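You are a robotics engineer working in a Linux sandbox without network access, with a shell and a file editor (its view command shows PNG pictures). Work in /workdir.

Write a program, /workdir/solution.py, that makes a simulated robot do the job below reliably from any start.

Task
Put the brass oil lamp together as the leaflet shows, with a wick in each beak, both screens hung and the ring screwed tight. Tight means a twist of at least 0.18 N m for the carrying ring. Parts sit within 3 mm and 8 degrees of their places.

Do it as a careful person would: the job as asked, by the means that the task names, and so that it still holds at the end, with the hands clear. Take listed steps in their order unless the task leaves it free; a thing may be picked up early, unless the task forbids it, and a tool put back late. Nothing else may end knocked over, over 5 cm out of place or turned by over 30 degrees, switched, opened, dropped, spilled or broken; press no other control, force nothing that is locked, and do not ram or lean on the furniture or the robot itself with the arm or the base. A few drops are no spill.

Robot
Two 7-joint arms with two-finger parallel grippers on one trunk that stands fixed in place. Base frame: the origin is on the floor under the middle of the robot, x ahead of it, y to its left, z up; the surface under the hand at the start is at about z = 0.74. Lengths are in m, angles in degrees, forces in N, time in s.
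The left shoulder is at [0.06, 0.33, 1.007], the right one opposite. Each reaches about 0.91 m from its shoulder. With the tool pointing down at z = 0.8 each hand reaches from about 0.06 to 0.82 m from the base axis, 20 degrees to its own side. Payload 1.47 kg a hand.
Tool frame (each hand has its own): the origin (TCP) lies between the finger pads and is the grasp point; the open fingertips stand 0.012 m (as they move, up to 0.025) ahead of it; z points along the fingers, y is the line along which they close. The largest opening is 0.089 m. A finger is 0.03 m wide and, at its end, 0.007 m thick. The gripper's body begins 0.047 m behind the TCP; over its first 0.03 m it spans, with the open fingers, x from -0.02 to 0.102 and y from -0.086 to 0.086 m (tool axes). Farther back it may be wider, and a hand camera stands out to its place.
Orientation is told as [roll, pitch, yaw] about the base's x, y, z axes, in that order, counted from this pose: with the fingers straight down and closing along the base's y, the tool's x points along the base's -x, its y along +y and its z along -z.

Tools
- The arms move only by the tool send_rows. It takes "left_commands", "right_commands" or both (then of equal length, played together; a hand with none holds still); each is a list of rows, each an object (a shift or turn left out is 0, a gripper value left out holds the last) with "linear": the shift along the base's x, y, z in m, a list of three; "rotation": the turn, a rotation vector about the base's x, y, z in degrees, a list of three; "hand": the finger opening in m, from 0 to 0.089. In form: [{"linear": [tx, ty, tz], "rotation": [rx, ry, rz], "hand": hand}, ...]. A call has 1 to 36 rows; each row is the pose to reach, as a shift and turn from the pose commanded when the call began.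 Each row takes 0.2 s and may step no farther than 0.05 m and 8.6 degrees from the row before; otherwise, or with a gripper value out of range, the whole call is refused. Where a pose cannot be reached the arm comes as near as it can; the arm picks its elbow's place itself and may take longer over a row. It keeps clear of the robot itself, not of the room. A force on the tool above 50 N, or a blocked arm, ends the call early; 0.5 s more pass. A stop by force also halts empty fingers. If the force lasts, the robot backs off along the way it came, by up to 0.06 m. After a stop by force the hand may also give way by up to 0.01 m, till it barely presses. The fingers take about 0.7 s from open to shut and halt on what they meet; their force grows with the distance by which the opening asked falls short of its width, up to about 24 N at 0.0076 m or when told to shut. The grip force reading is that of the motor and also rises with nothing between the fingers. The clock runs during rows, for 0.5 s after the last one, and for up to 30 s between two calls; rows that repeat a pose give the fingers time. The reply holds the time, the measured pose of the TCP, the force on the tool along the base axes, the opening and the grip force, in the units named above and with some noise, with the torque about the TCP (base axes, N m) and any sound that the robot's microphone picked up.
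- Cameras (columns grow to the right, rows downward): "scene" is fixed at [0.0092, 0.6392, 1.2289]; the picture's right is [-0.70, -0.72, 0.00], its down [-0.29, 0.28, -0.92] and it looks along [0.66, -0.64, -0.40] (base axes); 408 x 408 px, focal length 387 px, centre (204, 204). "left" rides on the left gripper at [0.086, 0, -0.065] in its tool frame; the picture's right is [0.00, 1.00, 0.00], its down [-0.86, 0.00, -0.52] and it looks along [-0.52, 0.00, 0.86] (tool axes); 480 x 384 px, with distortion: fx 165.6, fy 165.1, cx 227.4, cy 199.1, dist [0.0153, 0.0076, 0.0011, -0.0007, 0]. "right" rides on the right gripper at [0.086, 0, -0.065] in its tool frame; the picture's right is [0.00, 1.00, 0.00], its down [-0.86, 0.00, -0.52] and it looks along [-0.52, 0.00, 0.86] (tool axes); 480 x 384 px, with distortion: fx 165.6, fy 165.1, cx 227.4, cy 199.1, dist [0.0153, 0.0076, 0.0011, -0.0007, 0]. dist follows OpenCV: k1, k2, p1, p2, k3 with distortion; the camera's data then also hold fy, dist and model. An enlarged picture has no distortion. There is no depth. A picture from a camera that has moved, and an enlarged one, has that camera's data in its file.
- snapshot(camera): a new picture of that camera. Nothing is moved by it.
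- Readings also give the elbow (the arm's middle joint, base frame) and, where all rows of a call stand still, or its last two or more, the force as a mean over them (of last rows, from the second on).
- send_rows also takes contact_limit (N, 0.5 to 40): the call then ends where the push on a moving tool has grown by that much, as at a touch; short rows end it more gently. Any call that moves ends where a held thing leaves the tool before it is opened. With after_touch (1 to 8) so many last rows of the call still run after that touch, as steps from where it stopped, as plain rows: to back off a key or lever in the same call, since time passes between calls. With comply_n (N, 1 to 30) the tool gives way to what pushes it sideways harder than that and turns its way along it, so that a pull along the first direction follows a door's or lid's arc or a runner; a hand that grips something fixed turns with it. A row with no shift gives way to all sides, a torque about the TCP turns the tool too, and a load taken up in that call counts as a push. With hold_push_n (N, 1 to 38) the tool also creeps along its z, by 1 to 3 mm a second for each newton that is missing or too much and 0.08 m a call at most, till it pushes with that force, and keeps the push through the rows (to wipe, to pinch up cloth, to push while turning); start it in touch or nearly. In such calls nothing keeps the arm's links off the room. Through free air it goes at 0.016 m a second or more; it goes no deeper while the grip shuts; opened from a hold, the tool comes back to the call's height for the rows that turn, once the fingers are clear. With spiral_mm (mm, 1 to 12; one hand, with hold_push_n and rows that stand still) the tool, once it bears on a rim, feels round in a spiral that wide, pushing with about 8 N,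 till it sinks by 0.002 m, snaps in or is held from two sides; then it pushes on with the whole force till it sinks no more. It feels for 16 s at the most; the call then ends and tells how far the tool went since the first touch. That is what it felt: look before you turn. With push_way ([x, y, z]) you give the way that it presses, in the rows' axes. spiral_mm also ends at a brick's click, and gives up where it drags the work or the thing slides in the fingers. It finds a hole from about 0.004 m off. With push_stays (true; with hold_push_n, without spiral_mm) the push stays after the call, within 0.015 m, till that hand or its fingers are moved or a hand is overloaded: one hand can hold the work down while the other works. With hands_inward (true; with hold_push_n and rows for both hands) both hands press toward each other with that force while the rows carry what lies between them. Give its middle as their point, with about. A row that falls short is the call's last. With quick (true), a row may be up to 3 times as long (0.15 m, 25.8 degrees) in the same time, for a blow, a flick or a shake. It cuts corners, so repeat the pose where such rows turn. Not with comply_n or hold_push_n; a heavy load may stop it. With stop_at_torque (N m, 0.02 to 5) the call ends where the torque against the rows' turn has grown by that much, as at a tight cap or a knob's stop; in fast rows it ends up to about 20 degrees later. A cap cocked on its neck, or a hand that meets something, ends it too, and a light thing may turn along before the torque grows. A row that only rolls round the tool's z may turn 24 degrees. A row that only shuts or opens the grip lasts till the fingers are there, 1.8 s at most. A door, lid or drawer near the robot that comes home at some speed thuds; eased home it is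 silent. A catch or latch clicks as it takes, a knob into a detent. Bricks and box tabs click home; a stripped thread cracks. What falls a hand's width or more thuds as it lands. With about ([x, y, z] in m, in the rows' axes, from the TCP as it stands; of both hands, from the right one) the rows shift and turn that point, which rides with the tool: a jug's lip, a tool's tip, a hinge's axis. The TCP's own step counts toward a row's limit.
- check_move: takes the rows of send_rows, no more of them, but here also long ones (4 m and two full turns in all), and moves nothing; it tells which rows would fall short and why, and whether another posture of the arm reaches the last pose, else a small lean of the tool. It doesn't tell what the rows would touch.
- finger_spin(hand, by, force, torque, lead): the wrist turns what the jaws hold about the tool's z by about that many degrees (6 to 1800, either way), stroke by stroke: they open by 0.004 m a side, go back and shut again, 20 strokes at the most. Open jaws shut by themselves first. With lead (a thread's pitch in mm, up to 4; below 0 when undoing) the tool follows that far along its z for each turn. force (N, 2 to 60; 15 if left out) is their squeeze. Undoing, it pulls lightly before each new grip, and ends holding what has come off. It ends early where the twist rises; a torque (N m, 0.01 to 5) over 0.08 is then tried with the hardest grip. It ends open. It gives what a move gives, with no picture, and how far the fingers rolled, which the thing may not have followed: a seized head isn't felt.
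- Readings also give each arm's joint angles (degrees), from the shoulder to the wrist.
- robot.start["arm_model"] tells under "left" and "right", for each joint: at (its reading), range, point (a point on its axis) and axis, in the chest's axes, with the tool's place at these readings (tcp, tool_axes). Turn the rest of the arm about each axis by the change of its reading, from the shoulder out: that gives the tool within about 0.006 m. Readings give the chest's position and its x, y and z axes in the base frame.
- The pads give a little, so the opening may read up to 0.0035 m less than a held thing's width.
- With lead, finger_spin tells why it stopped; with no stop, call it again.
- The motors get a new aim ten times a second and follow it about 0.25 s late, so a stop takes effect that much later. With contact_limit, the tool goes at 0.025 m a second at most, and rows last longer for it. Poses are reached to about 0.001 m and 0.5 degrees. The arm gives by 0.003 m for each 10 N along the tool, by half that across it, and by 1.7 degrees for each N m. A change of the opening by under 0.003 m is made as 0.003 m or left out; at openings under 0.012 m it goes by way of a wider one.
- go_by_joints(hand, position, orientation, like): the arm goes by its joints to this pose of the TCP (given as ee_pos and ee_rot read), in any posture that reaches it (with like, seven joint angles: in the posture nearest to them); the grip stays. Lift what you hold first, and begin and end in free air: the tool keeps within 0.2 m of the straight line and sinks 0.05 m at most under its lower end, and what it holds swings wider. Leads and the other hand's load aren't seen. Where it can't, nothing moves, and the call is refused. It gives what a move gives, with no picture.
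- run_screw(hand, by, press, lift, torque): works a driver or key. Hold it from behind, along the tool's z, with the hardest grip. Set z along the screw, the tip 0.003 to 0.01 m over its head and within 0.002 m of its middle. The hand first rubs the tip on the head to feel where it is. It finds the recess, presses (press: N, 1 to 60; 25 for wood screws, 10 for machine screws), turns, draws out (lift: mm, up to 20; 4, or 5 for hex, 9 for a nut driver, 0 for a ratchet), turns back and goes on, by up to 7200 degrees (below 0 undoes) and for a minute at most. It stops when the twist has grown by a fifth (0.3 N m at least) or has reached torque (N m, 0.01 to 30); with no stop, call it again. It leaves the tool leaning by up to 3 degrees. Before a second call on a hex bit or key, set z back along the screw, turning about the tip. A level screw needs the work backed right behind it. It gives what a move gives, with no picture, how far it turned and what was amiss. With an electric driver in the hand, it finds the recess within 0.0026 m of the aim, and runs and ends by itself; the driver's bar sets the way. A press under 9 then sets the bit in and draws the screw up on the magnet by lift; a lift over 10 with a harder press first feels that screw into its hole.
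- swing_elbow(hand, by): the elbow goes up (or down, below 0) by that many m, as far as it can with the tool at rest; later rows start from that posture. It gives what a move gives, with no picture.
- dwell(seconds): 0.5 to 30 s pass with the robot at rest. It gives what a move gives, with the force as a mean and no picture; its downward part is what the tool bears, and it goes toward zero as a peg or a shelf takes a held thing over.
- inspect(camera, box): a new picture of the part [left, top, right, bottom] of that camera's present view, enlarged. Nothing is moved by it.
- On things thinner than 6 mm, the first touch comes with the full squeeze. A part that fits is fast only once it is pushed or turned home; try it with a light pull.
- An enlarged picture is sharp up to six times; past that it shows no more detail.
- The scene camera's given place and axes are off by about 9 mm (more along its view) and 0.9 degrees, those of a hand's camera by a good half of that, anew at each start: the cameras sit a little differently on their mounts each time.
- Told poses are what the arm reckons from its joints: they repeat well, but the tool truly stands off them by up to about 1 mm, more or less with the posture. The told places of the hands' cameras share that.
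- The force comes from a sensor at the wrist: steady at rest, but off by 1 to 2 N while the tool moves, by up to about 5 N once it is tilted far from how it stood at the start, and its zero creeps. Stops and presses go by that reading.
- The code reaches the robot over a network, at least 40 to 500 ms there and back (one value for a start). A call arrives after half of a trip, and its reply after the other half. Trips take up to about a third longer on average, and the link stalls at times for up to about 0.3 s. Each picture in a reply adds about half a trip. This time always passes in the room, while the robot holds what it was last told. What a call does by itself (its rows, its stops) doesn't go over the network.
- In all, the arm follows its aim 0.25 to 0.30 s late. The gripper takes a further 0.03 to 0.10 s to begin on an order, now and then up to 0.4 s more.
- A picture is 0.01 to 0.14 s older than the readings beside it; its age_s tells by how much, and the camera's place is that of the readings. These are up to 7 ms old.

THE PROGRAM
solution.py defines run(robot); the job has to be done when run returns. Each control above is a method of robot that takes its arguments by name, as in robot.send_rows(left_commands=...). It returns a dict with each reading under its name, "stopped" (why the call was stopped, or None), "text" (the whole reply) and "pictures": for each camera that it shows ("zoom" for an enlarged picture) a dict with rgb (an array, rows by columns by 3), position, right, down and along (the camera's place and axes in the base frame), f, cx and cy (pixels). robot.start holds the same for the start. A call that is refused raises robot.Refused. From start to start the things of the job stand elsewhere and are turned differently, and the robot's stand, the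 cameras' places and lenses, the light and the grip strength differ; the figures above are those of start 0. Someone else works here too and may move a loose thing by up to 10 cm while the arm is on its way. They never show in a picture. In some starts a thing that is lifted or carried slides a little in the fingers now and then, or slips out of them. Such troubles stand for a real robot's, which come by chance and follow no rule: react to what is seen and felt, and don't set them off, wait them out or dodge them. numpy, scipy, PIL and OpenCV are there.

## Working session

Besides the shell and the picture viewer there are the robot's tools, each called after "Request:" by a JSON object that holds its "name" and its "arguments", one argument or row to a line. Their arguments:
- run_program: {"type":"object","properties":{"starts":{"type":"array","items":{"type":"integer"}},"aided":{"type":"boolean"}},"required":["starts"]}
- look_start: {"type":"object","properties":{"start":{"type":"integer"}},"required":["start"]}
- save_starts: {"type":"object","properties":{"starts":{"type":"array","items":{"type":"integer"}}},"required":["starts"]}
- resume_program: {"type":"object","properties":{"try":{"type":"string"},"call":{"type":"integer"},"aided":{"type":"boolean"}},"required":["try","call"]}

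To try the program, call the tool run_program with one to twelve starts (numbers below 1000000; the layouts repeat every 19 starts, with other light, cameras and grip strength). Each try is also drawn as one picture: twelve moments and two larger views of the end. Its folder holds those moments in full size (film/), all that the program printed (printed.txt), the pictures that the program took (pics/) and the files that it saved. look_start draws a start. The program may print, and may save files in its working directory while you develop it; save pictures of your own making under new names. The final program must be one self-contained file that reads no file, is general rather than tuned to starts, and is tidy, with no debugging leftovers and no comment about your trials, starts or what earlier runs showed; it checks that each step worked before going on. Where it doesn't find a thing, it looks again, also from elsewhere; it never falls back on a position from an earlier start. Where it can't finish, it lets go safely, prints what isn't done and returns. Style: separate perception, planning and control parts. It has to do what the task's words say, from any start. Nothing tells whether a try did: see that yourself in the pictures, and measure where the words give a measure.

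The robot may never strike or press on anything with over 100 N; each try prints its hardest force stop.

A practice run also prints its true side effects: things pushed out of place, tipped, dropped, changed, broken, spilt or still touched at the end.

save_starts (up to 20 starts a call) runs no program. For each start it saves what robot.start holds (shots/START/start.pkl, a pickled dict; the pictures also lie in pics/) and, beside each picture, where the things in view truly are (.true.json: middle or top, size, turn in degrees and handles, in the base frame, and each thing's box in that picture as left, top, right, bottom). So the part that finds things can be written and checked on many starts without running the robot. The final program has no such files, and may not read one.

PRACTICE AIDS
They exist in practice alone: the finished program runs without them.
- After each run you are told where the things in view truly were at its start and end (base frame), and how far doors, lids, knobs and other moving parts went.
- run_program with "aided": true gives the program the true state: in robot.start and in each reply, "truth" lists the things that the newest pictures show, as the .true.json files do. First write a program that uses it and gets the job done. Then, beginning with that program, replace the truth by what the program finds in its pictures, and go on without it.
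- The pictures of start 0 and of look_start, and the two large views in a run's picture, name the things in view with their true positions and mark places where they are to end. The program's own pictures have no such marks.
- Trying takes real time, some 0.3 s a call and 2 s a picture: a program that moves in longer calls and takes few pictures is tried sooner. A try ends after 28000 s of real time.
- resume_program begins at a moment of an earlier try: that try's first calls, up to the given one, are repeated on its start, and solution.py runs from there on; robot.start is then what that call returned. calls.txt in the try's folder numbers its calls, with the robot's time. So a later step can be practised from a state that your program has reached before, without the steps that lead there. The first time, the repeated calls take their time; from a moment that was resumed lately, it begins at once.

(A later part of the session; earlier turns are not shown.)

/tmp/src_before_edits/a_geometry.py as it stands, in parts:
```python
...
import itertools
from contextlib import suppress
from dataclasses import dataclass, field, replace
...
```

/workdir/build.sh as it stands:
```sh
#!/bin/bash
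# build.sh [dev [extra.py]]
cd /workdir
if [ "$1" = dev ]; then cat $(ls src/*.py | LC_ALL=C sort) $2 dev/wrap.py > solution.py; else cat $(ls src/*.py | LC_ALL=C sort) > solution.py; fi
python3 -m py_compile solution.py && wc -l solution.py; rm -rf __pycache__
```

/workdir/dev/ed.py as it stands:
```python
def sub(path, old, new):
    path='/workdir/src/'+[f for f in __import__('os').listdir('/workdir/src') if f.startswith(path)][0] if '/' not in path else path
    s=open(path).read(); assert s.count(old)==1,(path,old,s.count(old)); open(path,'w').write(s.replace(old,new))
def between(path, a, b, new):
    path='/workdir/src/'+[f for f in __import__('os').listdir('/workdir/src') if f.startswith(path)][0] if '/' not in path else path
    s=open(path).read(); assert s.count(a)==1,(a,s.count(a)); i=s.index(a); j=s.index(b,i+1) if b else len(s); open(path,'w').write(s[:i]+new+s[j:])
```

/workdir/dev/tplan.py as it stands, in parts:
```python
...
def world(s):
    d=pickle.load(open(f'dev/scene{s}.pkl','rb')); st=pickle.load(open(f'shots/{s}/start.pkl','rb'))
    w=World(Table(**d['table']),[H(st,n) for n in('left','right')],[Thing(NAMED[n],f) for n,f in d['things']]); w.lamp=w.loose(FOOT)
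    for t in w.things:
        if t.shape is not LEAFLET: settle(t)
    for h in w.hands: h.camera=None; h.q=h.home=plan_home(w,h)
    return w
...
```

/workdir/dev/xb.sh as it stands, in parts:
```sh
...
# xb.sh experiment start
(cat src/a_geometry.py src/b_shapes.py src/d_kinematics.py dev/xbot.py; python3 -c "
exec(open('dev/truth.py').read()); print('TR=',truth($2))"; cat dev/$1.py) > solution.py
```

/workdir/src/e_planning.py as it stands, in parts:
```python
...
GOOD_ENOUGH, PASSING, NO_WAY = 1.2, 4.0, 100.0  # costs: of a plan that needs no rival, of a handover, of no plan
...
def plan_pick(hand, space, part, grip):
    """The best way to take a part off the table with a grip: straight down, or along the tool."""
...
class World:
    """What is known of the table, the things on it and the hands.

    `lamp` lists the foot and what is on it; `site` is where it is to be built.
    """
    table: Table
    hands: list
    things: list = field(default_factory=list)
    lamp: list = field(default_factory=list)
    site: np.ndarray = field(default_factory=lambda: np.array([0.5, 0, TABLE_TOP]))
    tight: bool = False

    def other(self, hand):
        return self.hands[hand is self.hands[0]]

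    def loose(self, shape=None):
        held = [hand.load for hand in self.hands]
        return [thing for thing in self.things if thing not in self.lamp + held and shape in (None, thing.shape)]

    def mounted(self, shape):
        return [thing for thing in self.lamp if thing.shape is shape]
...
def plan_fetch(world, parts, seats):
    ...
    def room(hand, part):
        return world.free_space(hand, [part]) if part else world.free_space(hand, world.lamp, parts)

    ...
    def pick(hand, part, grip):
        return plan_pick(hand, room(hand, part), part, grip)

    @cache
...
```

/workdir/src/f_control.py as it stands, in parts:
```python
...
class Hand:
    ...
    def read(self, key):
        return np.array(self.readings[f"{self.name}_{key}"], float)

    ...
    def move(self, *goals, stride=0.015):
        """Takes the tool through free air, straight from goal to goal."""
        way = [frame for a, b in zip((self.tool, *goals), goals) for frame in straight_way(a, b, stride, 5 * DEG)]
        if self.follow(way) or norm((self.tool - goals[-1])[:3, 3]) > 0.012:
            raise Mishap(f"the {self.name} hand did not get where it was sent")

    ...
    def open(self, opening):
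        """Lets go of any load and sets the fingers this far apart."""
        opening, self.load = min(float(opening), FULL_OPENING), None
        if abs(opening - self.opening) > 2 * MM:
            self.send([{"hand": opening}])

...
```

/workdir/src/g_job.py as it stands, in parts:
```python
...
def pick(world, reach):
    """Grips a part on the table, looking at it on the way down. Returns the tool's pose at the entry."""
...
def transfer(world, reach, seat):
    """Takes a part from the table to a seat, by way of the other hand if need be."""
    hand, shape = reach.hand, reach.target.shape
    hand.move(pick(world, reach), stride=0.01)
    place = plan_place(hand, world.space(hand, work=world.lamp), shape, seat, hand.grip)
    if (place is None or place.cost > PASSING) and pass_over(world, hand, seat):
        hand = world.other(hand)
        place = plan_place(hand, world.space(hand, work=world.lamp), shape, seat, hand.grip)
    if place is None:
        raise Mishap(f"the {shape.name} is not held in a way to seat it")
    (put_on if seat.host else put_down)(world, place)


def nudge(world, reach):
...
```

```bash
cd /workdir; cat src/f_control.py; cat dev/wrap.py
```

```text
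# ======================================================================================
# Control: the hands
# ======================================================================================

MOST_ROWS = 36


class Mishap(Exception):
    """A step has not worked out."""


class Refusal(Mishap):
    """The robot has turned a call down, and nothing has moved."""


class Slip(Mishap):
    """A part has left the fingers."""


class Hand:
    """An arm with its gripper and its camera. Both hands share one dict of the newest readings."""

    def __init__(self, robot, name, readings):
        self.robot, self.name, self.readings = robot, name, readings
        self.side = 1 if name == "left" else -1
        chest = pose(readings["chest position"], Rotation.from_matrix(np.transpose(readings["chest axes"])).as_matrix())
        self.chain = Chain(readings["arm_model"][name], chest)
        self.camera = Camera.of(readings["pictures"][name], self.tool)
        self.home = self.q
        self.load = self.grip = None

    def read(self, key):
        return np.array(self.readings[f"{self.name}_{key}"], float)

    @property
    def tool(self):
        return tool_pose(self.read("ee_pos"), self.read("ee_rot"))

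    @property
    def q(self):
        return np.radians(self.read("joint angles"))

    @property
    def opening(self):
        return float(np.clip(self.read("finger_gap"), 0, FULL_OPENING))

    @property
    def torque(self):
        """The twist against a clockwise roll, in N m."""
        return -self.read("wrist_torque") @ self.tool[:3, 2]

    @property
    def boxes(self):
        """The gripper and its load as boxes in the tool's frame."""
        load = [(inverse(self.grip.tool) @ self.load.shape.boxes[0], self.load.shape.boxes[1])] if self.load else []
        return merged([hand_boxes(self.opening)] + load)

    def call(self, control, **arguments):
        """Runs one of the robot's controls and keeps track of the load. Returns why it stopped early, or None."""
        try:
            self.readings.update(control(**arguments))
        except self.robot.Refused as refusal:
            raise Refusal(f"the {self.name} arm refused a move ({refusal})") from None
        if self.load:
            self.load.frame = self.tool @ inverse(self.grip.tool)
            if self.opening < 0.4 * self.grip.width:
                lost, self.load = self.load, None
                lost.frame = raised(lost.frame, TABLE_TOP - lost.cloud[:, 2].min())
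                raise Slip(f"the {lost.shape.name} slipped out of the fingers")
        return self.readings["stopped"]

    def send(self, rows, **options):
        return self.call(self.robot.send_rows, **{f"{self.name}_commands": rows}, **options)

    def follow(self, way, **options):
        """Takes the tool through poses, one a row. Returns why it stopped early, or None."""
        for first in range(0, len(way), MOST_ROWS):
            start = self.tool
            rows = [{"linear": (frame - start)[:3, 3].tolist(), "rotation": np.degrees(turn_between(start, frame)).tolist()}
                    for frame in way[first:first + MOST_ROWS]]
            if stopped := self.send(rows, **options):
                return stopped
        return None

    def move(self, *goals, stride=0.015):
        """Takes the tool through free air, straight from goal to goal."""
        way = [frame for a, b in zip((self.tool, *goals), goals) for frame in straight_way(a, b, stride, 5 * DEG)]
        if self.follow(way) or norm((self.tool - goals[-1])[:3, 3]) > 0.012:
            raise Mishap(f"the {self.name} hand did not get where it was sent")

    def feel(self, legs, limit):
        """Takes the tool along (goal, stride) legs until it meets something. Returns whether it did."""
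        starts = [self.tool] + [goal for goal, _ in legs]
        way = [frame for start, (goal, stride) in zip(starts, legs) for frame in straight_way(start, goal, stride, 2 * DEG)]
        return bool(self.follow(way, contact_limit=limit))

    def wriggle(self, width):
        """Presses the load down while feeling about for the way in. Returns whether it has found one."""
        return bool(self.send([{}] * 2, hold_push_n=5, spiral_mm=width / MM, push_way=[0, 0, -1]))

    def roll(self, degrees, stride, **options):
        """Turns the tool about its own axis, clockwise as seen from behind. Returns why it stopped early, or None."""
        axis, count = self.tool[:3, 2], int(np.ceil(abs(degrees) / stride))
        return self.send([{"rotation": (axis * degrees * (i + 1) / count).tolist()} for i in range(count)], **options)

    def swing(self, posture, splits=4):
        """Goes straight through joint space, in legs short enough for the robot to accept them."""
        way = joint_way(self.q, posture)
        tools = self.chain.forward(way)[0]
        places = tools[:, :3, 3]
        stray = norm(places - np.linspace(places[0], places[-1], len(places))).max()
        if stray < 0.12 and places[:, 2].min() > places[[0, -1], 2].min() - 0.03:
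            with suppress(Refusal):
                if self.call(self.robot.go_by_joints, hand=self.name, position=places[-1].tolist(),
                             orientation=tool_angles(tools[-1]).tolist(), like=np.degrees(posture).tolist()):
                    raise Mishap(f"the {self.name} arm was stopped on its way")
                return
        if splits:
            self.swing((way[0] + posture) / 2, splits - 1)
            self.swing(posture, splits - 1)
        else:
            self.move(*tools[1:])

    def open(self, opening):
        """Lets go of any load and sets the fingers this far apart."""
        opening, self.load = min(float(opening), FULL_OPENING), None
        if abs(opening - self.opening) > 2 * MM:
            self.send([{"hand": opening}])

    def grasp(self, part, grip):
        """Shuts the fingers on a part and checks that they hold it as meant."""
        self.send([{"hand": 0.0}])
        if not max(grip.width - 5 * MM, 0.4 * grip.width) < self.opening < grip.width + 4 * MM:
            raise Mishap(f"the fingers did not get hold of the {part.shape.name}")
        self.load, tool = part, inverse(part.frame) @ self.tool
        self.grip = replace(grip, tool=tool @ pose(carry(inverse(tool), grip.contact) * Y))

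    def picture(self, window):
        self.call(self.robot.inspect, camera=self.name, box=[int(edge) for edge in window])
        return self.readings["pictures"]["zoom"]


# ---------------- development logging (not part of the final program) ----------------
import pickle as _pickle, time as _time, traceback as _traceback
np.set_printoptions(precision=1, suppress=True, linewidth=250)
_LOG, _TXT, _N, _TRUTH = [], open("log.txt", "w"), [0], {}
def _say(*a):
    print(*a, file=_TXT, flush=True)
_call = Hand.call
def _logged_call(self, control, **k):
    _N[0] += 1
    before = self.tool
    try:
        return _call(self, control, **k)
    finally:
        r, name = self.readings, "zoom" if "camera" in k else "joints" if "like" in k else "rows" if any("commands" in x for x in k) else "other"
        if name == "zoom": extra = k["box"]
        elif name == "joints": extra = f"dq {np.degrees(self.q) - k['like']}" if abs(np.degrees(self.q) - k["like"]).max() > 4 else ""
        else: extra = " ".join(f"{a}={len(b) if 'commands' in a else b}" for a, b in k.items()).replace(self.name + "_commands", "n")
        if name != "zoom":
            extra = f"{extra} P{self.tool[:3, 3] * 1000} F{self.read('ft_force')} T{self.read('wrist_torque') * 100} g{self.opening * 1000:.1f}"
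        _say(f"  {_N[0]} t{r['time']:.0f} {self.name[0]} {name} {extra} {'STOP ' + str(r['stopped'])[:250] if r['stopped'] else ''}")
        t = r.get("text", "")
        for line in t.split("\n"):
            if ("sound" in line.lower() or "short" in line.lower() or "heard" in line.lower()) and name != "zoom": _say("     >>", line[:200])
Hand.call = _logged_call
def _view(v): return dict(rgb=cv2.imencode(".png", v.rgb)[1], told=v.told, f=v.f, centre=v.centre, size=v.size, blinds=v.blinds, camera=dict(vars(v.camera)))
def _things(ts): return [(t.shape.name, t.frame.copy()) for t in ts]
_view_through = view_through
def view_through(world, hand, windows):
    v = _view_through(world, hand, windows); v.truth = hand.readings.get("truth"); v.n = _N[0]; _W[:] = [world]
    _VIEWS[_N[0]] = dict(_view(v), truth=v.truth, hand=hand.name, tool=hand.tool, things=_things(world.things), gap=hand.opening)
    return v
_W, _VIEWS, _KNOWN = [], {}, []
def _delta(a, b, axes=np.eye(3), at=(0, 0, 0)): return f"d{(carry(b, at) - carry(a, at)) @ axes * 1000} r{np.degrees(turn_between(a, b)) @ axes}"
_confirm = confirm
def confirm(part, views, scene):
    before, rec = part.frame, dict(kind="confirm", views=[v.n for v in views], scene=_things(scene), shape=part.shape.name, part=scene.index(part) if part in scene else None)
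    ok = _confirm(part, views, scene)
    if len(views) < 3 or not ok: _say(f"CONFIRM {part.shape.name} {ok} {_delta(before, part.frame, at=part.shape.middle)}")
    _LOG.append(dict(rec, ok=ok, after=part.frame)); return ok
_locate_load = locate_load
_LAST = {}
def locate_load(load, tool, views, scene):
    held = _locate_load(load, tool, views, scene)
    _LAST.update(load=load, frame=load.frame, tool=tool)
    if held.frame is not load.frame: _say(f"SLID {load.shape.name} {_delta(load.frame, held.frame, tool[:3, :3], load.shape.middle)} sup {held.support:.2f}/{held.seen}")
    return held
_locate_lamp = locate_lamp
def locate_lamp(lamp, views, scene, held=()):
    before = [t.frame for t in lamp]
    ok = _locate_lamp(lamp, views, scene, held)
    msg = [f"{h.shape.name.split()[-1]} {_delta(_LAST['frame'], h.frame, _LAST['tool'][:3, :3], h.shape.middle)} s{h.support:.2f}/{h.seen}" for h in held]
    msg += [f"| {t.shape.name.split()[-1]} " + (f"{(t.frame - b)[:2, 3] * 1000}" if t.shape is FOOT else f"{np.degrees(turn_between(b, t.frame))[2]:.1f}") for t, b in zip(lamp, before) if t.shape in (FOOT, FONT, ARM)]
    _say(f"LOCATE#{len(_LOG)}" if held else f"LAMP#{len(_LOG)}", *msg, "" if ok else "NO LAMP")
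    sc = list(scene) + list(held)
    _LOG.append(dict(kind="locate", views=[v.n for v in views], after=_things(sc), lamp=[sc.index(t) for t in lamp], part=len(sc) - 1 if held else sc.index(lamp[-1]),
                     held=held[0].frame if held else lamp[-1].frame, corr=[v.frame for v in views], before=before)); return ok
_seen_in_seat = seen_in_seat
def seen_in_seat(part, views, scene):
    ok = _seen_in_seat(part, views, scene)
    t = Thing(part.shape, part.frame, IN_SEAT); fit([t], views, [x for x in scene if x is not part], (3, 2.5, 2, 1.5, 1))
    _say(f"SEATED {part.shape.name} {ok} {_delta(part.frame, t.frame, at=part.shape.middle)} s{t.support:.2f}/{t.seen}"); return ok
_find_rest = find_rest
def find_rest(shape, views, scene, table):
    f = _find_rest(shape, views, scene, table)
    tr = [t for t in (views[-1].truth or []) if f and "centre" in t and t["name"][-4:] == shape.name[-4:] and norm(np.array(t["centre"]) - f.middle) < .03] if views else []
    _say(f"REST#{len(_LOG)} {shape.name} n{len(views)}", f and f"{f.middle * 1000} t{np.degrees(np.arccos(np.clip(f.frame[2, 2], -1, 1))):.0f} m{merit(f, views):.2f}", [(t["centre"], t["tilt"]) for t in tr])
    _say("   rivals", [(fallen, round(merit(t, views), 2), round(np.degrees(np.arccos(np.clip(t.frame[2, 2], -1, 1))))) for fallen in (False, True) for t in find_shape(shape, 1, views, scene, table, fallen)])
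    _LOG.append(dict(kind="rest", views=[v.n for v in views], scene=_things(scene), shape=shape.name, after=f and f.frame)); return f
def _announce(name):
    f = globals()[name]
    def g(*a, **k):
        t0 = _time.process_time()
        def tell(x):
            if isinstance(x, Reach): return f"<{x.hand.name} grip {[i for s in GRIPS for i, g in enumerate(GRIPS[s]) if g is x.grip]} cost {x.cost:.1f} at {x.way[-1][:3, 3] * 1000} z{x.way[-1][:3, 2]}>"
            return x.name if isinstance(x, (Shape, Hand)) else x.shape.name if isinstance(x, Thing) else ""
        _say(name.upper(), *filter(None, map(tell, a)), getattr(next_shape(a[0]), "name", "") if name == "mount_next" else "")
        try:
            result = f(*a, **k)
            if name in ("take_stock", "first_look"): _say("STOCK missing", [x.name for x in missing(a[0].things)], *[f"{t.shape.name.split()[-1]}{t.middle * 1000}t{np.degrees(np.arccos(np.clip(t.frame[2, 2], -1, 1))):.0f}" for t in a[0].loose() if name == "take_stock" and t.seen and t.shape.colour == BRASS and t not in _KNOWN]); _KNOWN[:] = a[0].things
            return result
        except Mishap as e:
            _say("MISHAP in", name, e); raise
    globals()[name] = g
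for _name in "first_look take_stock make_room mount_next pick pass_over put_on screw_down put_down unload plan_clearing nudge last_look shift_foot".split():
    if _name in globals(): _announce(_name)
_run = run
def run(robot):
    t0 = _time.process_time()
    try:
        _run(robot)
    except Exception:
        _say(_traceback.format_exc()); print(_traceback.format_exc()[-900:])
    finally:
        w = _W[0] if _W else None
        _say("END cpu", round(_time.process_time() - t0), "calls", _N[0])
        _pickle.dump(dict(log=_LOG, views=_VIEWS, things=w and _things(w.things), table=w and vars(w.table)), open("log.pkl", "wb"))
```

```bash
cd /workdir; sed -n 1,30p src/a_geometry.py; cat > /tmp/e.py <<'EOF'
exec(open('/workdir/dev/ed.py').read())
sub('e_planning', """    `lamp` lists the foot and what is on it; `site` is where it is to be built.
""", """    `lamp` lists the foot and what is on it; `site` is where it is to be built;
    `attempts` counts, for each hand and grip, the picks that have come to nothing since the last one that worked.
""")
sub('e_planning', """    tight: bool = False
""", """    tight: bool = False
    attempts: Counter = field(default_factory=Counter)
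""")
sub('e_planning', """        return plan_pick(hand, room(hand, part), part, grip)
""", """        reach = plan_pick(hand, room(hand, part), part, grip)
        return reach and replace(reach, cost=reach.cost + PASSING * max(world.attempts[hand, grip] - 1, 0))
""")
sub('g_job', """    hand, shape = reach.hand, reach.target.shape
    hand.move(pick(world, reach), stride=0.01)
""", """    hand, shape = reach.hand, reach.target.shape
    world.attempts[hand, reach.grip] += 1
    hand.move(pick(world, reach), stride=0.01)
""")
sub('g_job', """    (put_on if seat.host else put_down)(world, place)
""", """    (put_on if seat.host else put_down)(world, place)
    world.attempts.clear()
""")
sub('a_geometry', "from contextlib import", "from collections import Counter\nfrom contextlib import")
EOF
python3 /tmp/e.py; ./build.sh dev
```

```text
"""Puts the brass oil lamp together in the order of its leaflet.

Lengths are in metres and angles in radians unless a name says otherwise; poses are 4x4 matrices.
"""
import itertools
from contextlib import suppress
from dataclasses import dataclass, field, replace
from functools import cache, cached_property

import cv2
import numpy as np
from scipy.linalg import block_diag
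from scipy.optimize import linear_sum_assignment
from scipy.sparse.csgraph import shortest_path
from scipy.spatial import ConvexHull, cKDTree
from scipy.spatial.transform import Rotation

# ======================================================================================
# Geometry
# ======================================================================================

MM = 0.001
DEG = np.pi / 180
X, Y, Z = np.eye(3)


def pose(position=(0, 0, 0), turn=None):
    """A pose from a position and a rotation matrix."""
    result = np.eye(4)
    result[:3, 3] = position
2556 solution.py
```

Request:
{"name": "run_program", "arguments": {
  "starts": [23,25,42,56],
  "aided": true
}}

```text
start 23: the program ran to its end; ended at 1000 s after 456 calls; force stops 0; side effects: none; picture: runs/030_start23/film.png
truly, at the start (base frame, m): lamp foot middle [0.598, -0.041, 0.844], turned -8.0 degrees; lamp baluster middle [0.628, 0.317, 0.759], turned -166.0 degrees; drip dish middle [0.53, 0.141, 0.75], turned -109.0 degrees; brass bead middle [0.703, 0.319, 0.75], turned 139.0 degrees; oil font middle [0.477, 0.369, 0.755], turned 53.0 degrees; wick holder middle [0.535, -0.207, 0.747], turned 101.0 degrees; wick holder middle [0.427, 0.017, 0.757], turned -37.0 degrees; wick holder middle [0.562, -0.255, 0.757], turned 162.0 degrees; wick holder middle [0.57, -0.314, 0.757], turned 168.0 degrees; domed cover middle [0.762, 0.155, 0.753], turned -156.0 degrees; screen arm middle [0.501, -0.499, 0.751], turned -107.0 degrees; lamp screen middle [0.653, -0.179, 0.76], turned 97.0 degrees; lamp screen middle [0.512, -0.173, 0.746], turned 93.0 degrees; carrying ring middle [0.588, -0.39, 0.748], turned -163.0 degrees; wick stand middle [0.422,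 -0.3, 0.753], turned -90.0 degrees; screen rest middle [0.637, -0.251, 0.772], turned -97.0 degrees
truly, at the end (base frame, m): lamp foot middle [0.42, 0.001, 0.844], turned -12.0 degrees; lamp baluster middle [0.42, 0.001, 0.799], turned -118.0 degrees; drip dish middle [0.42, 0.0, 0.828], turned -149.0 degrees; brass bead middle [0.419, 0.001, 0.848], turned 67.0 degrees; oil font middle [0.419, 0.001, 0.873], turned 37.0 degrees; wick holder middle [0.45, -0.038, 0.893], turned 129.0 degrees; wick holder middle [0.38, -0.029, 0.893], turned -42.0 degrees; wick holder middle [0.389, 0.041, 0.893], turned -83.0 degrees; wick holder middle [0.458, 0.032, 0.893], turned -151.0 degrees; domed cover middle [0.419, 0.001, 0.901], turned 170.0 degrees; screen arm middle [0.419, 0.001, 0.925], turned 128.0 degrees; lamp screen middle [0.372, 0.063, 0.916], turned 128.0 degrees; lamp screen middle [0.467, -0.061, 0.916], turned -52.0 degrees; carrying ring middle [0.42, 0.001, 0.965], turned -102.0 degrees; wick stand middle [0.422, -0.3, 0.753], turned -90.0 degrees
The lamp is put together.

start 25: the program ran to its end; ended at 911 s after 510 calls; force stops 0; side effects: none; picture: runs/030_start25/film.png
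truly, at the start (base frame, m): lamp foot middle [0.566, -0.114, 0.844], turned 144.0 degrees; lamp baluster middle [0.597, 0.03, 0.759], turned 35.0 degrees; drip dish middle [0.756, -0.015, 0.75], turned -171.0 degrees; brass bead middle [0.435, 0.003, 0.75], turned 138.0 degrees; oil font middle [0.416, 0.215, 0.755], turned 113.0 degrees; wick holder middle [0.498, -0.587, 0.757], turned 179.0 degrees; wick holder middle [0.546, -0.493, 0.757], turned -54.0 degrees; wick holder middle [0.38, -0.561, 0.757], turned -38.0 degrees; wick holder middle [0.515, -0.241, 0.757], turned 145.0 degrees; domed cover middle [0.629, 0.152, 0.753], turned 59.0 degrees; screen arm middle [0.41, -0.13, 0.751], turned 64.0 degrees; lamp screen middle [0.417, -0.282, 0.748], turned -45.0 degrees; lamp screen middle [0.576, -0.252, 0.746], turned 86.0 degrees; carrying ring middle [0.393, -0.257, 0.748], turned -102.0 degrees; wick stand middle [0.372, -0.401, 0.753], turned -90.0 degrees; screen rest middle [0.587, -0.35, 0.772], turned -90.0 degrees
truly, at the end (base frame, m): lamp foot middle [0.375, 0.077, 0.844], turned 145.0 degrees; lamp baluster middle [0.375, 0.077, 0.799], turned -43.0 degrees; drip dish middle [0.375, 0.077, 0.828], turned 45.0 degrees; brass bead middle [0.376, 0.077, 0.848], turned -82.0 degrees; oil font middle [0.376, 0.077, 0.873], turned 52.0 degrees; wick holder middle [0.346, 0.037, 0.893], turned -104.0 degrees; wick holder middle [0.337, 0.107, 0.893], turned -19.0 degrees; wick holder middle [0.407, 0.117, 0.893], turned 35.0 degrees; wick holder middle [0.416, 0.047, 0.893], turned 110.0 degrees; domed cover middle [0.376, 0.077, 0.901], turned 37.0 degrees; screen arm middle [0.375, 0.077, 0.925], turned 142.0 degrees; lamp screen middle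 [0.314, 0.125, 0.916], turned 142.0 degrees; lamp screen middle [0.437, 0.029, 0.916], turned -38.0 degrees; carrying ring middle [0.375, 0.077, 0.965], turned -11.0 degrees; wick stand middle [0.373, -0.401, 0.753], turned -90.0 degrees
Trying again: the hand met something over the screen.
The lamp is put together.

start 42: the program ran to its end; ended at 1158 s after 635 calls; force stops 0; side effects: none; picture: runs/030_start42/film.png
truly, at the start (base frame, m): lamp foot middle [0.598, -0.041, 0.844], turned -8.0 degrees; lamp baluster middle [0.628, 0.317, 0.759], turned -166.0 degrees; drip dish middle [0.53, 0.141, 0.75], turned -109.0 degrees; brass bead middle [0.703, 0.319, 0.75], turned 139.0 degrees; oil font middle [0.477, 0.369, 0.755], turned 53.0 degrees; wick holder middle [0.535, -0.207, 0.747], turned 101.0 degrees; wick holder middle [0.427, 0.017, 0.757], turned -37.0 degrees; wick holder middle [0.562, -0.255, 0.757], turned 162.0 degrees; wick holder middle [0.57, -0.314, 0.757], turned 168.0 degrees; domed cover middle [0.762, 0.155, 0.753], turned -156.0 degrees; screen arm middle [0.501, -0.499, 0.751], turned -107.0 degrees; lamp screen middle [0.653, -0.179, 0.76], turned 97.0 degrees; lamp screen middle [0.512, -0.173, 0.746], turned 93.0 degrees; carrying ring middle [0.588, -0.39, 0.748], turned -163.0 degrees; wick stand middle [0.422, -0.3, 0.753], turned -90.0 degrees; screen rest middle [0.637, -0.251, 0.772], turned -97.0 degrees
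truly, at the end (base frame, m): lamp foot middle [0.42, 0.001, 0.844], turned -14.0 degrees; lamp baluster middle [0.42, 0.001, 0.799], turned 49.0 degrees; drip dish middle [0.42, 0.0, 0.828], turned -24.0 degrees; brass bead middle [0.42, 0.0, 0.848], turned -116.0 degrees; oil font middle [0.42, 0.001, 0.873], turned 42.0 degrees; wick holder middle [0.452, -0.036, 0.893], turned 133.0 degrees; wick holder middle [0.456, 0.034, 0.893], turned -36.0 degrees; wick holder middle [0.382, -0.033, 0.893], turned -152.0 degrees; wick holder middle [0.387, 0.038, 0.893], turned -73.0 degrees; domed cover middle [0.42, 0.0, 0.901], turned 168.0 degrees; screen arm middle [0.42, 0.001, 0.925], turned 132.0 degrees; lamp screen middle [0.653, -0.179, 0.76], turned 97.0 degrees; lamp screen middle [0.472, -0.057, 0.913], turned -48.0 degrees; carrying ring middle [0.588, -0.39, 0.748], turned -163.0 degrees; wick stand middle [0.422, -0.3, 0.753], turned -90.0 degrees
Trying again: the screen is not where it was.
Trying again: the screen is not where it was.
Trying again: the screen is not where it was.
Trying again: the fingers did not get hold of the screen.
Trying again: the screen is not where it was.
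Trying again: the screen is not where it was.
Trying again: the screen is not where it was.
Trying again: the screen is not where it was.
Trying again: the screen is not where it was.
Giving up: the screen is not where it was.
Not done: screen not mounted, carrying ring not mounted, ring not tight.

start 56: the program ran to its end; ended at 1677 s after 982 calls; force stops 0; side effects: none; picture: runs/030_start56/film.png
truly, at the start (base frame, m): lamp foot middle [0.609, -0.153, 0.844], turned -95.0 degrees; lamp baluster middle [0.496, -0.207, 0.759], turned -89.0 degrees; drip dish middle [0.514, 0.059, 0.75], turned -70.0 degrees; brass bead middle [0.481, -0.13, 0.75], turned -40.0 degrees; oil font middle [0.519, 0.304, 0.755], turned 51.0 degrees; wick holder middle [0.541, -0.522, 0.757], turned -167.0 degrees; wick holder middle [0.699, -0.392, 0.757], turned 23.0 degrees; wick holder middle [0.418, -0.193, 0.757], turned 53.0 degrees; wick holder middle [0.45, -0.227, 0.757], turned 166.0 degrees; domed cover middle [0.797, 0.075, 0.753], turned 162.0 degrees; screen arm middle [0.515, -0.338, 0.751], turned 81.0 degrees; lamp screen middle [0.605, -0.587, 0.746], turned -4.0 degrees; lamp screen middle [0.58, -0.313, 0.747], turned 138.0 degrees; carrying ring middle [0.477, -0.592, 0.748], turned -31.0 degrees; wick stand middle [0.422, -0.4, 0.753], turned -90.0 degrees; screen rest middle [0.63, -0.324, 0.772], turned -88.0 degrees
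truly, at the end (base frame, m): lamp foot middle [0.426, -0.04, 0.844], turned -88.0 degrees; lamp baluster middle [0.427, -0.04, 0.799], turned -88.0 degrees; drip dish middle [0.426, -0.039, 0.828], turned -69.0 degrees; brass bead middle [0.426, -0.039, 0.848], turned -28.0 degrees; oil font middle [0.426, -0.039, 0.873], turned 37.0 degrees; wick holder middle [0.465, -0.009, 0.893], turned -102.0 degrees; wick holder middle [0.387, -0.069, 0.893], turned 62.0 degrees; wick holder middle [0.456, -0.079, 0.893], turned 53.0 degrees; wick holder middle [0.396, 0.0, 0.893], turned 168.0 degrees; domed cover middle [0.426, -0.039, 0.901], turned 159.0 degrees; screen arm middle [0.426, -0.04, 0.925], turned -53.0 degrees; lamp screen middle [0.434, -0.119, 0.746], turned -34.0 degrees; lamp screen middle [0.473, -0.101, 0.913], turned -53.0 degrees; carrying ring middle [0.477, -0.592, 0.748], turned -31.0 degrees; wick stand middle [0.422, -0.4, 0.753], turned -90.0 degrees
Trying again: the screen arm is not seen in its seat.
Trying again: the screen is not seen in its seat.
Trying again: the left hand did not get where it was sent.
Trying again: the left hand did not get where it was sent.
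Trying again: the left hand did not get where it was sent.
Trying again: the left hand did not get where it was sent.
Trying again: the left hand did not get where it was sent.
Trying again: the left hand did not get where it was sent.
Trying again: the left hand did not get where it was sent.
Giving up: the left hand did not get where it was sent.
Not done: screen not mounted, carrying ring not mounted, ring not tight.
```

```bash
cd /workdir; cat dev/lg.sh; grep -n "MISHAP\|STOCK\|^PICK\|CONFIRM screen\|REST\|rivals\|NUDGE\|PLAN_CLEAR" runs/030_start42/log.txt | tail -70 | cut -c1-230
```

```text
#!/bin/bash
# lg.sh run_dir [from-pattern] [to-pattern] : key events of a log
sed -n "/${2:-FIRST_LOOK}/,/${3:-^END}/p" /workdir/runs/$1/log.txt | grep -v " zoom " | grep -E "^[A-Z]|contact_limit|STOP|>>|hold_push|Error|File" | sed -E 's/ +/ /g; s/\[ /[/g; s/STOP stopped in row ([0-9]+) \([a-z]+ hand\): the force on the tool changed.*/TOUCH \1/; s/contact_limit=/c/; s/ rows / /; s/-0\.([] ])/0\1/g; s/([0-9])\.([] ])/\1\2/g; s/ r\[0 0 0\]//g' | cut -c1-190
460:CONFIRM screen True d[-0.6 -1.  -0. ] r[0.  0.  8.1]
463:CONFIRM screen False d[0. 0. 0.] r[0. 0. 0.]
465:MISHAP in pick the screen is not where it was
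466:MISHAP in mount_next the screen is not where it was
467:TAKE_STOCK 
500:REST#68 screen n1 [ 818.  -531.1  802.7] t162 m0.64 []
501:   rivals [(False, np.float64(0.64), 162), (True, np.float64(0.64), 162)]
502:STOCK missing [] screen[ 818.  -531.1  802.7]t162
504:PICK <right grip [79] cost 1.3 at [ 798.1 -549.9  834.7] z[ 0.6  0.2 -0.7]> 
508:CONFIRM screen False d[0. 0. 0.] r[0. 0. 0.]
510:MISHAP in pick the screen is not where it was
511:MISHAP in mount_next the screen is not where it was
512:TAKE_STOCK 
544:REST#72 screen n1 [ 816.9 -529.7  803.6] t162 m0.54 []
545:   rivals [(False, np.float64(0.54), 162), (True, np.float64(0.54), 162)]
546:STOCK missing [] screen[ 816.9 -529.7  803.6]t162
548:PICK <right grip [79] cost 1.1 at [ 796.2 -547.7  835.6] z[ 0.7  0.2 -0.7]> 
552:CONFIRM screen False d[0. 0. 0.] r[0. 0. 0.]
554:MISHAP in pick the screen is not where it was
555:MISHAP in mount_next the screen is not where it was
556:TAKE_STOCK 
588:REST#76 screen n1 [ 819.4 -549.   790.8] t21 m0.80 []
589:   rivals [(False, np.float64(0.61), 162), (True, np.float64(0.8), 21)]
590:STOCK missing [] screen[ 819.4 -549.   790.8]t21
592:PICK <right grip [69] cost 1.8 at [ 802.8 -545.7  813.5] z[ 0.7 -0.1 -0.7]> 
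596:CONFIRM screen True d[-1.5  1.9  0. ] r[-0.   0.   9.9]
599:CONFIRM screen True d[ 0.  -0.8  0. ] r[-0.   0.   1.3]
604:MISHAP in pick the fingers did not get hold of the screen
605:MISHAP in mount_next the fingers did not get hold of the screen
606:TAKE_STOCK 
638:REST#81 screen n1 [ 818.9 -532.2  801.3] t162 m0.62 []
639:   rivals [(False, np.float64(0.62), 162), (True, np.float64(0.62), 162)]
640:STOCK missing [] screen[ 818.9 -532.2  801.3]t162
642:PICK <right grip [81] cost 1.5 at [ 790.9 -550.4  825.4] z[ 0.9  0.2 -0.3]> 
647:CONFIRM screen False d[0. 0. 0.] r[0. 0. 0.]
649:MISHAP in pick the screen is not where it was
650:MISHAP in mount_next the screen is not where it was
651:TAKE_STOCK 
684:REST#85 screen n1 [ 818.3 -531.6  801.8] t161 m0.59 []
685:   rivals [(False, np.float64(0.59), 161), (True, np.float64(0.59), 161)]
686:STOCK missing [] screen[ 818.3 -531.6  801.8]t161
688:PICK <right grip [78] cost 1.4 at [ 798.1 -550.6  833.5] z[ 0.7  0.3 -0.7]> 
692:CONFIRM screen False d[0. 0. 0.] r[0. 0. 0.]
694:MISHAP in pick the screen is not where it was
695:MISHAP in mount_next the screen is not where it was
696:TAKE_STOCK 
728:REST#89 screen n1 [ 817.4 -530.2  803.8] t161 m0.58 []
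729:   rivals [(False, np.float64(0.58), 161), (True, np.float64(0.58), 161)]
730:STOCK missing [] screen[ 817.4 -530.2  803.8]t161
732:PICK <right grip [78] cost 1.2 at [ 796.4 -548.4  835.4] z[ 0.7  0.2 -0.7]> 
736:CONFIRM screen False d[0. 0. 0.] r[0. 0. 0.]
738:MISHAP in pick the screen is not where it was
739:MISHAP in mount_next the screen is not where it was
740:TAKE_STOCK 
772:REST#93 screen n1 [ 818.9 -532.   801.6] t161 m0.64 []
773:   rivals [(False, np.float64(0.64), 161), (True, np.float64(0.64), 161)]
774:STOCK missing [] screen[ 818.9 -532.   801.6]t161
776:PICK <right grip [81] cost 1.6 at [ 790.2 -550.2  825. ] z[ 0.9  0.2 -0.3]> 
781:CONFIRM screen True d[-2.4  5.   0. ] r[ 0.  -0.   4.9]
784:CONFIRM screen False d[0. 0. 0.] r[0. 0. 0.]
786:MISHAP in pick the screen is not where it was
787:MISHAP in mount_next the screen is not where it was
788:TAKE_STOCK 
821:REST#98 screen n1 [ 819.1 -532.6  801.1] t162 m0.67 []
822:   rivals [(False, np.float64(0.67), 162), (True, np.float64(0.67), 162)]
823:STOCK missing [] screen[ 819.1 -532.6  801.1]t162
825:PICK <right grip [80] cost 1.5 at [ 791.6 -551.3  825.5] z[ 0.9  0.2 -0.3]> 
830:CONFIRM screen False d[0. 0. 0.] r[0. 0. 0.]
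832:MISHAP in pick the screen is not where it was
833:MISHAP in mount_next the screen is not where it was
```

```bash
cd /workdir; grep -n "MISHAP\|STOCK\|^PICK\|CONFIRM screen\|REST\|rivals\|NUDGE\|PLAN_CLEAR\|PUT_\|PASS_\|UNLOAD\|SEATED" runs/030_start56/log.txt | tail -90 | cut -c1-230
```

```text
456:MISHAP in put_on the screen is not seen in its seat
457:MISHAP in mount_next the screen is not seen in its seat
458:TAKE_STOCK 
492:SEATED screen False d[0.  0.  0.2] r[ 0.   0.  -0.1] s0.00/64
501:REST#69 screen n3 [ 435.4 -118.4  746. ] t67 m0.99 [([0.434, -0.119, 0.746], 67)]
502:   rivals [(False, np.float64(0.99), 67), (True, np.float64(0.99), 67)]
503:STOCK missing [] screen[ 435.4 -118.4  746.8]t67
505:PLAN_CLEARING 
506:NUDGE <right grip [] cost 2.6 at [ 572.7 -322.5  865.6] z[ 0.4 -0.2 -0.9]> 
513:TAKE_STOCK 
552:REST#73 screen n4 [ 582.3 -335.6  747.4] t70 m0.89 [([0.581, -0.335, 0.747], 70)]
553:   rivals [(False, np.float64(0.89), 70), (True, np.float64(0.89), 70)]
554:STOCK missing [] screen[ 582.3 -335.6  747.8]t70
556:PICK <right grip [34] cost 1.5 at [ 577.7 -334.1  771.4] z[ 0.1 -0.  -1. ]> 
560:CONFIRM screen True d[ 0.  -0.3 -0. ] r[-0.  -0.   0.2]
563:CONFIRM screen True d[ 0.1  0.1 -0. ] r[-0.   0.  -0.1]
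567:PUT_ON <right grip [] cost 1.0 at [ 475.1 -130.7  919.2] z[-0.3  0.9 -0.3]> 
586:SEATED screen True d[-0.1 -0.3  0.6] r[-0.1 -0.1  1.3] s0.93/95
588:PLAN_CLEARING 
589:NUDGE <left grip [] cost 4.2 at [ 447.1 -138.   855.1] z[ 0.2  0.4 -0.9]> 
599:TAKE_STOCK 
629:STOCK missing []
631:PLAN_CLEARING 
632:NUDGE <left grip [] cost 4.2 at [ 447.1 -138.   855.1] z[ 0.2  0.4 -0.9]> 
645:MISHAP in nudge the left hand did not get where it was sent
646:MISHAP in mount_next the left hand did not get where it was sent
647:TAKE_STOCK 
676:STOCK missing []
678:PLAN_CLEARING 
679:NUDGE <left grip [] cost 4.2 at [ 447.2 -138.2  855.1] z[ 0.2  0.4 -0.9]> 
687:TAKE_STOCK 
717:STOCK missing []
719:PLAN_CLEARING 
720:NUDGE <left grip [] cost 4.2 at [ 447.1 -138.   855.1] z[ 0.2  0.4 -0.9]> 
728:TAKE_STOCK 
758:STOCK missing []
760:PLAN_CLEARING 
761:NUDGE <left grip [] cost 4.2 at [ 447.3 -137.9  855.1] z[ 0.2  0.4 -0.9]> 
774:MISHAP in nudge the left hand did not get where it was sent
775:MISHAP in mount_next the left hand did not get where it was sent
776:TAKE_STOCK 
805:STOCK missing []
807:PLAN_CLEARING 
808:NUDGE <left grip [] cost 4.2 at [ 447.1 -138.1  855.1] z[ 0.2  0.4 -0.9]> 
816:TAKE_STOCK 
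846:STOCK missing []
848:PLAN_CLEARING 
849:NUDGE <left grip [] cost 4.2 at [ 447.  -138.   855.1] z[ 0.2  0.4 -0.9]> 
857:TAKE_STOCK 
887:STOCK missing []
889:PLAN_CLEARING 
890:NUDGE <left grip [] cost 4.2 at [ 447.3 -138.1  855.1] z[ 0.2  0.4 -0.9]> 
898:TAKE_STOCK 
928:STOCK missing []
930:PLAN_CLEARING 
931:NUDGE <left grip [] cost 4.2 at [ 447.2 -138.   855.1] z[ 0.2  0.4 -0.9]> 
939:TAKE_STOCK 
969:STOCK missing []
971:PLAN_CLEARING 
972:NUDGE <left grip [] cost 4.2 at [ 447.2 -138.1  855.1] z[ 0.2  0.4 -0.9]> 
980:TAKE_STOCK 
1010:STOCK missing []
1012:PLAN_CLEARING 
1013:NUDGE <left grip [] cost 4.2 at [ 447.3 -138.1  855.1] z[ 0.2  0.4 -0.9]> 
1026:MISHAP in nudge the left hand did not get where it was sent
1027:MISHAP in mount_next the left hand did not get where it was sent
1028:TAKE_STOCK 
1057:STOCK missing []
1059:PLAN_CLEARING 
1060:NUDGE <left grip [] cost 4.2 at [ 446.8 -138.2  855.1] z[ 0.2  0.4 -0.9]> 
1073:MISHAP in nudge the left hand did not get where it was sent
1074:MISHAP in mount_next the left hand did not get where it was sent
1075:TAKE_STOCK 
1104:STOCK missing []
1106:PLAN_CLEARING 
1107:NUDGE <left grip [] cost 4.2 at [ 446.8 -138.   855.1] z[ 0.2  0.4 -0.9]> 
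1120:MISHAP in nudge the left hand did not get where it was sent
1121:MISHAP in mount_next the left hand did not get where it was sent
1122:TAKE_STOCK 
1151:STOCK missing []
1153:PLAN_CLEARING 
1154:NUDGE <left grip [] cost 4.2 at [ 447.2 -138.1  855.1] z[ 0.2  0.4 -0.9]> 
1167:MISHAP in nudge the left hand did not get where it was sent
1168:MISHAP in mount_next the left hand did not get where it was sent
1169:TAKE_STOCK 
1198:STOCK missing []
1200:PLAN_CLEARING 
1201:NUDGE <left grip [] cost 4.2 at [ 447.3 -138.   855.1] z[ 0.2  0.4 -0.9]> 
1214:MISHAP in nudge the left hand did not get where it was sent
1215:MISHAP in mount_next the left hand did not get where it was sent
```

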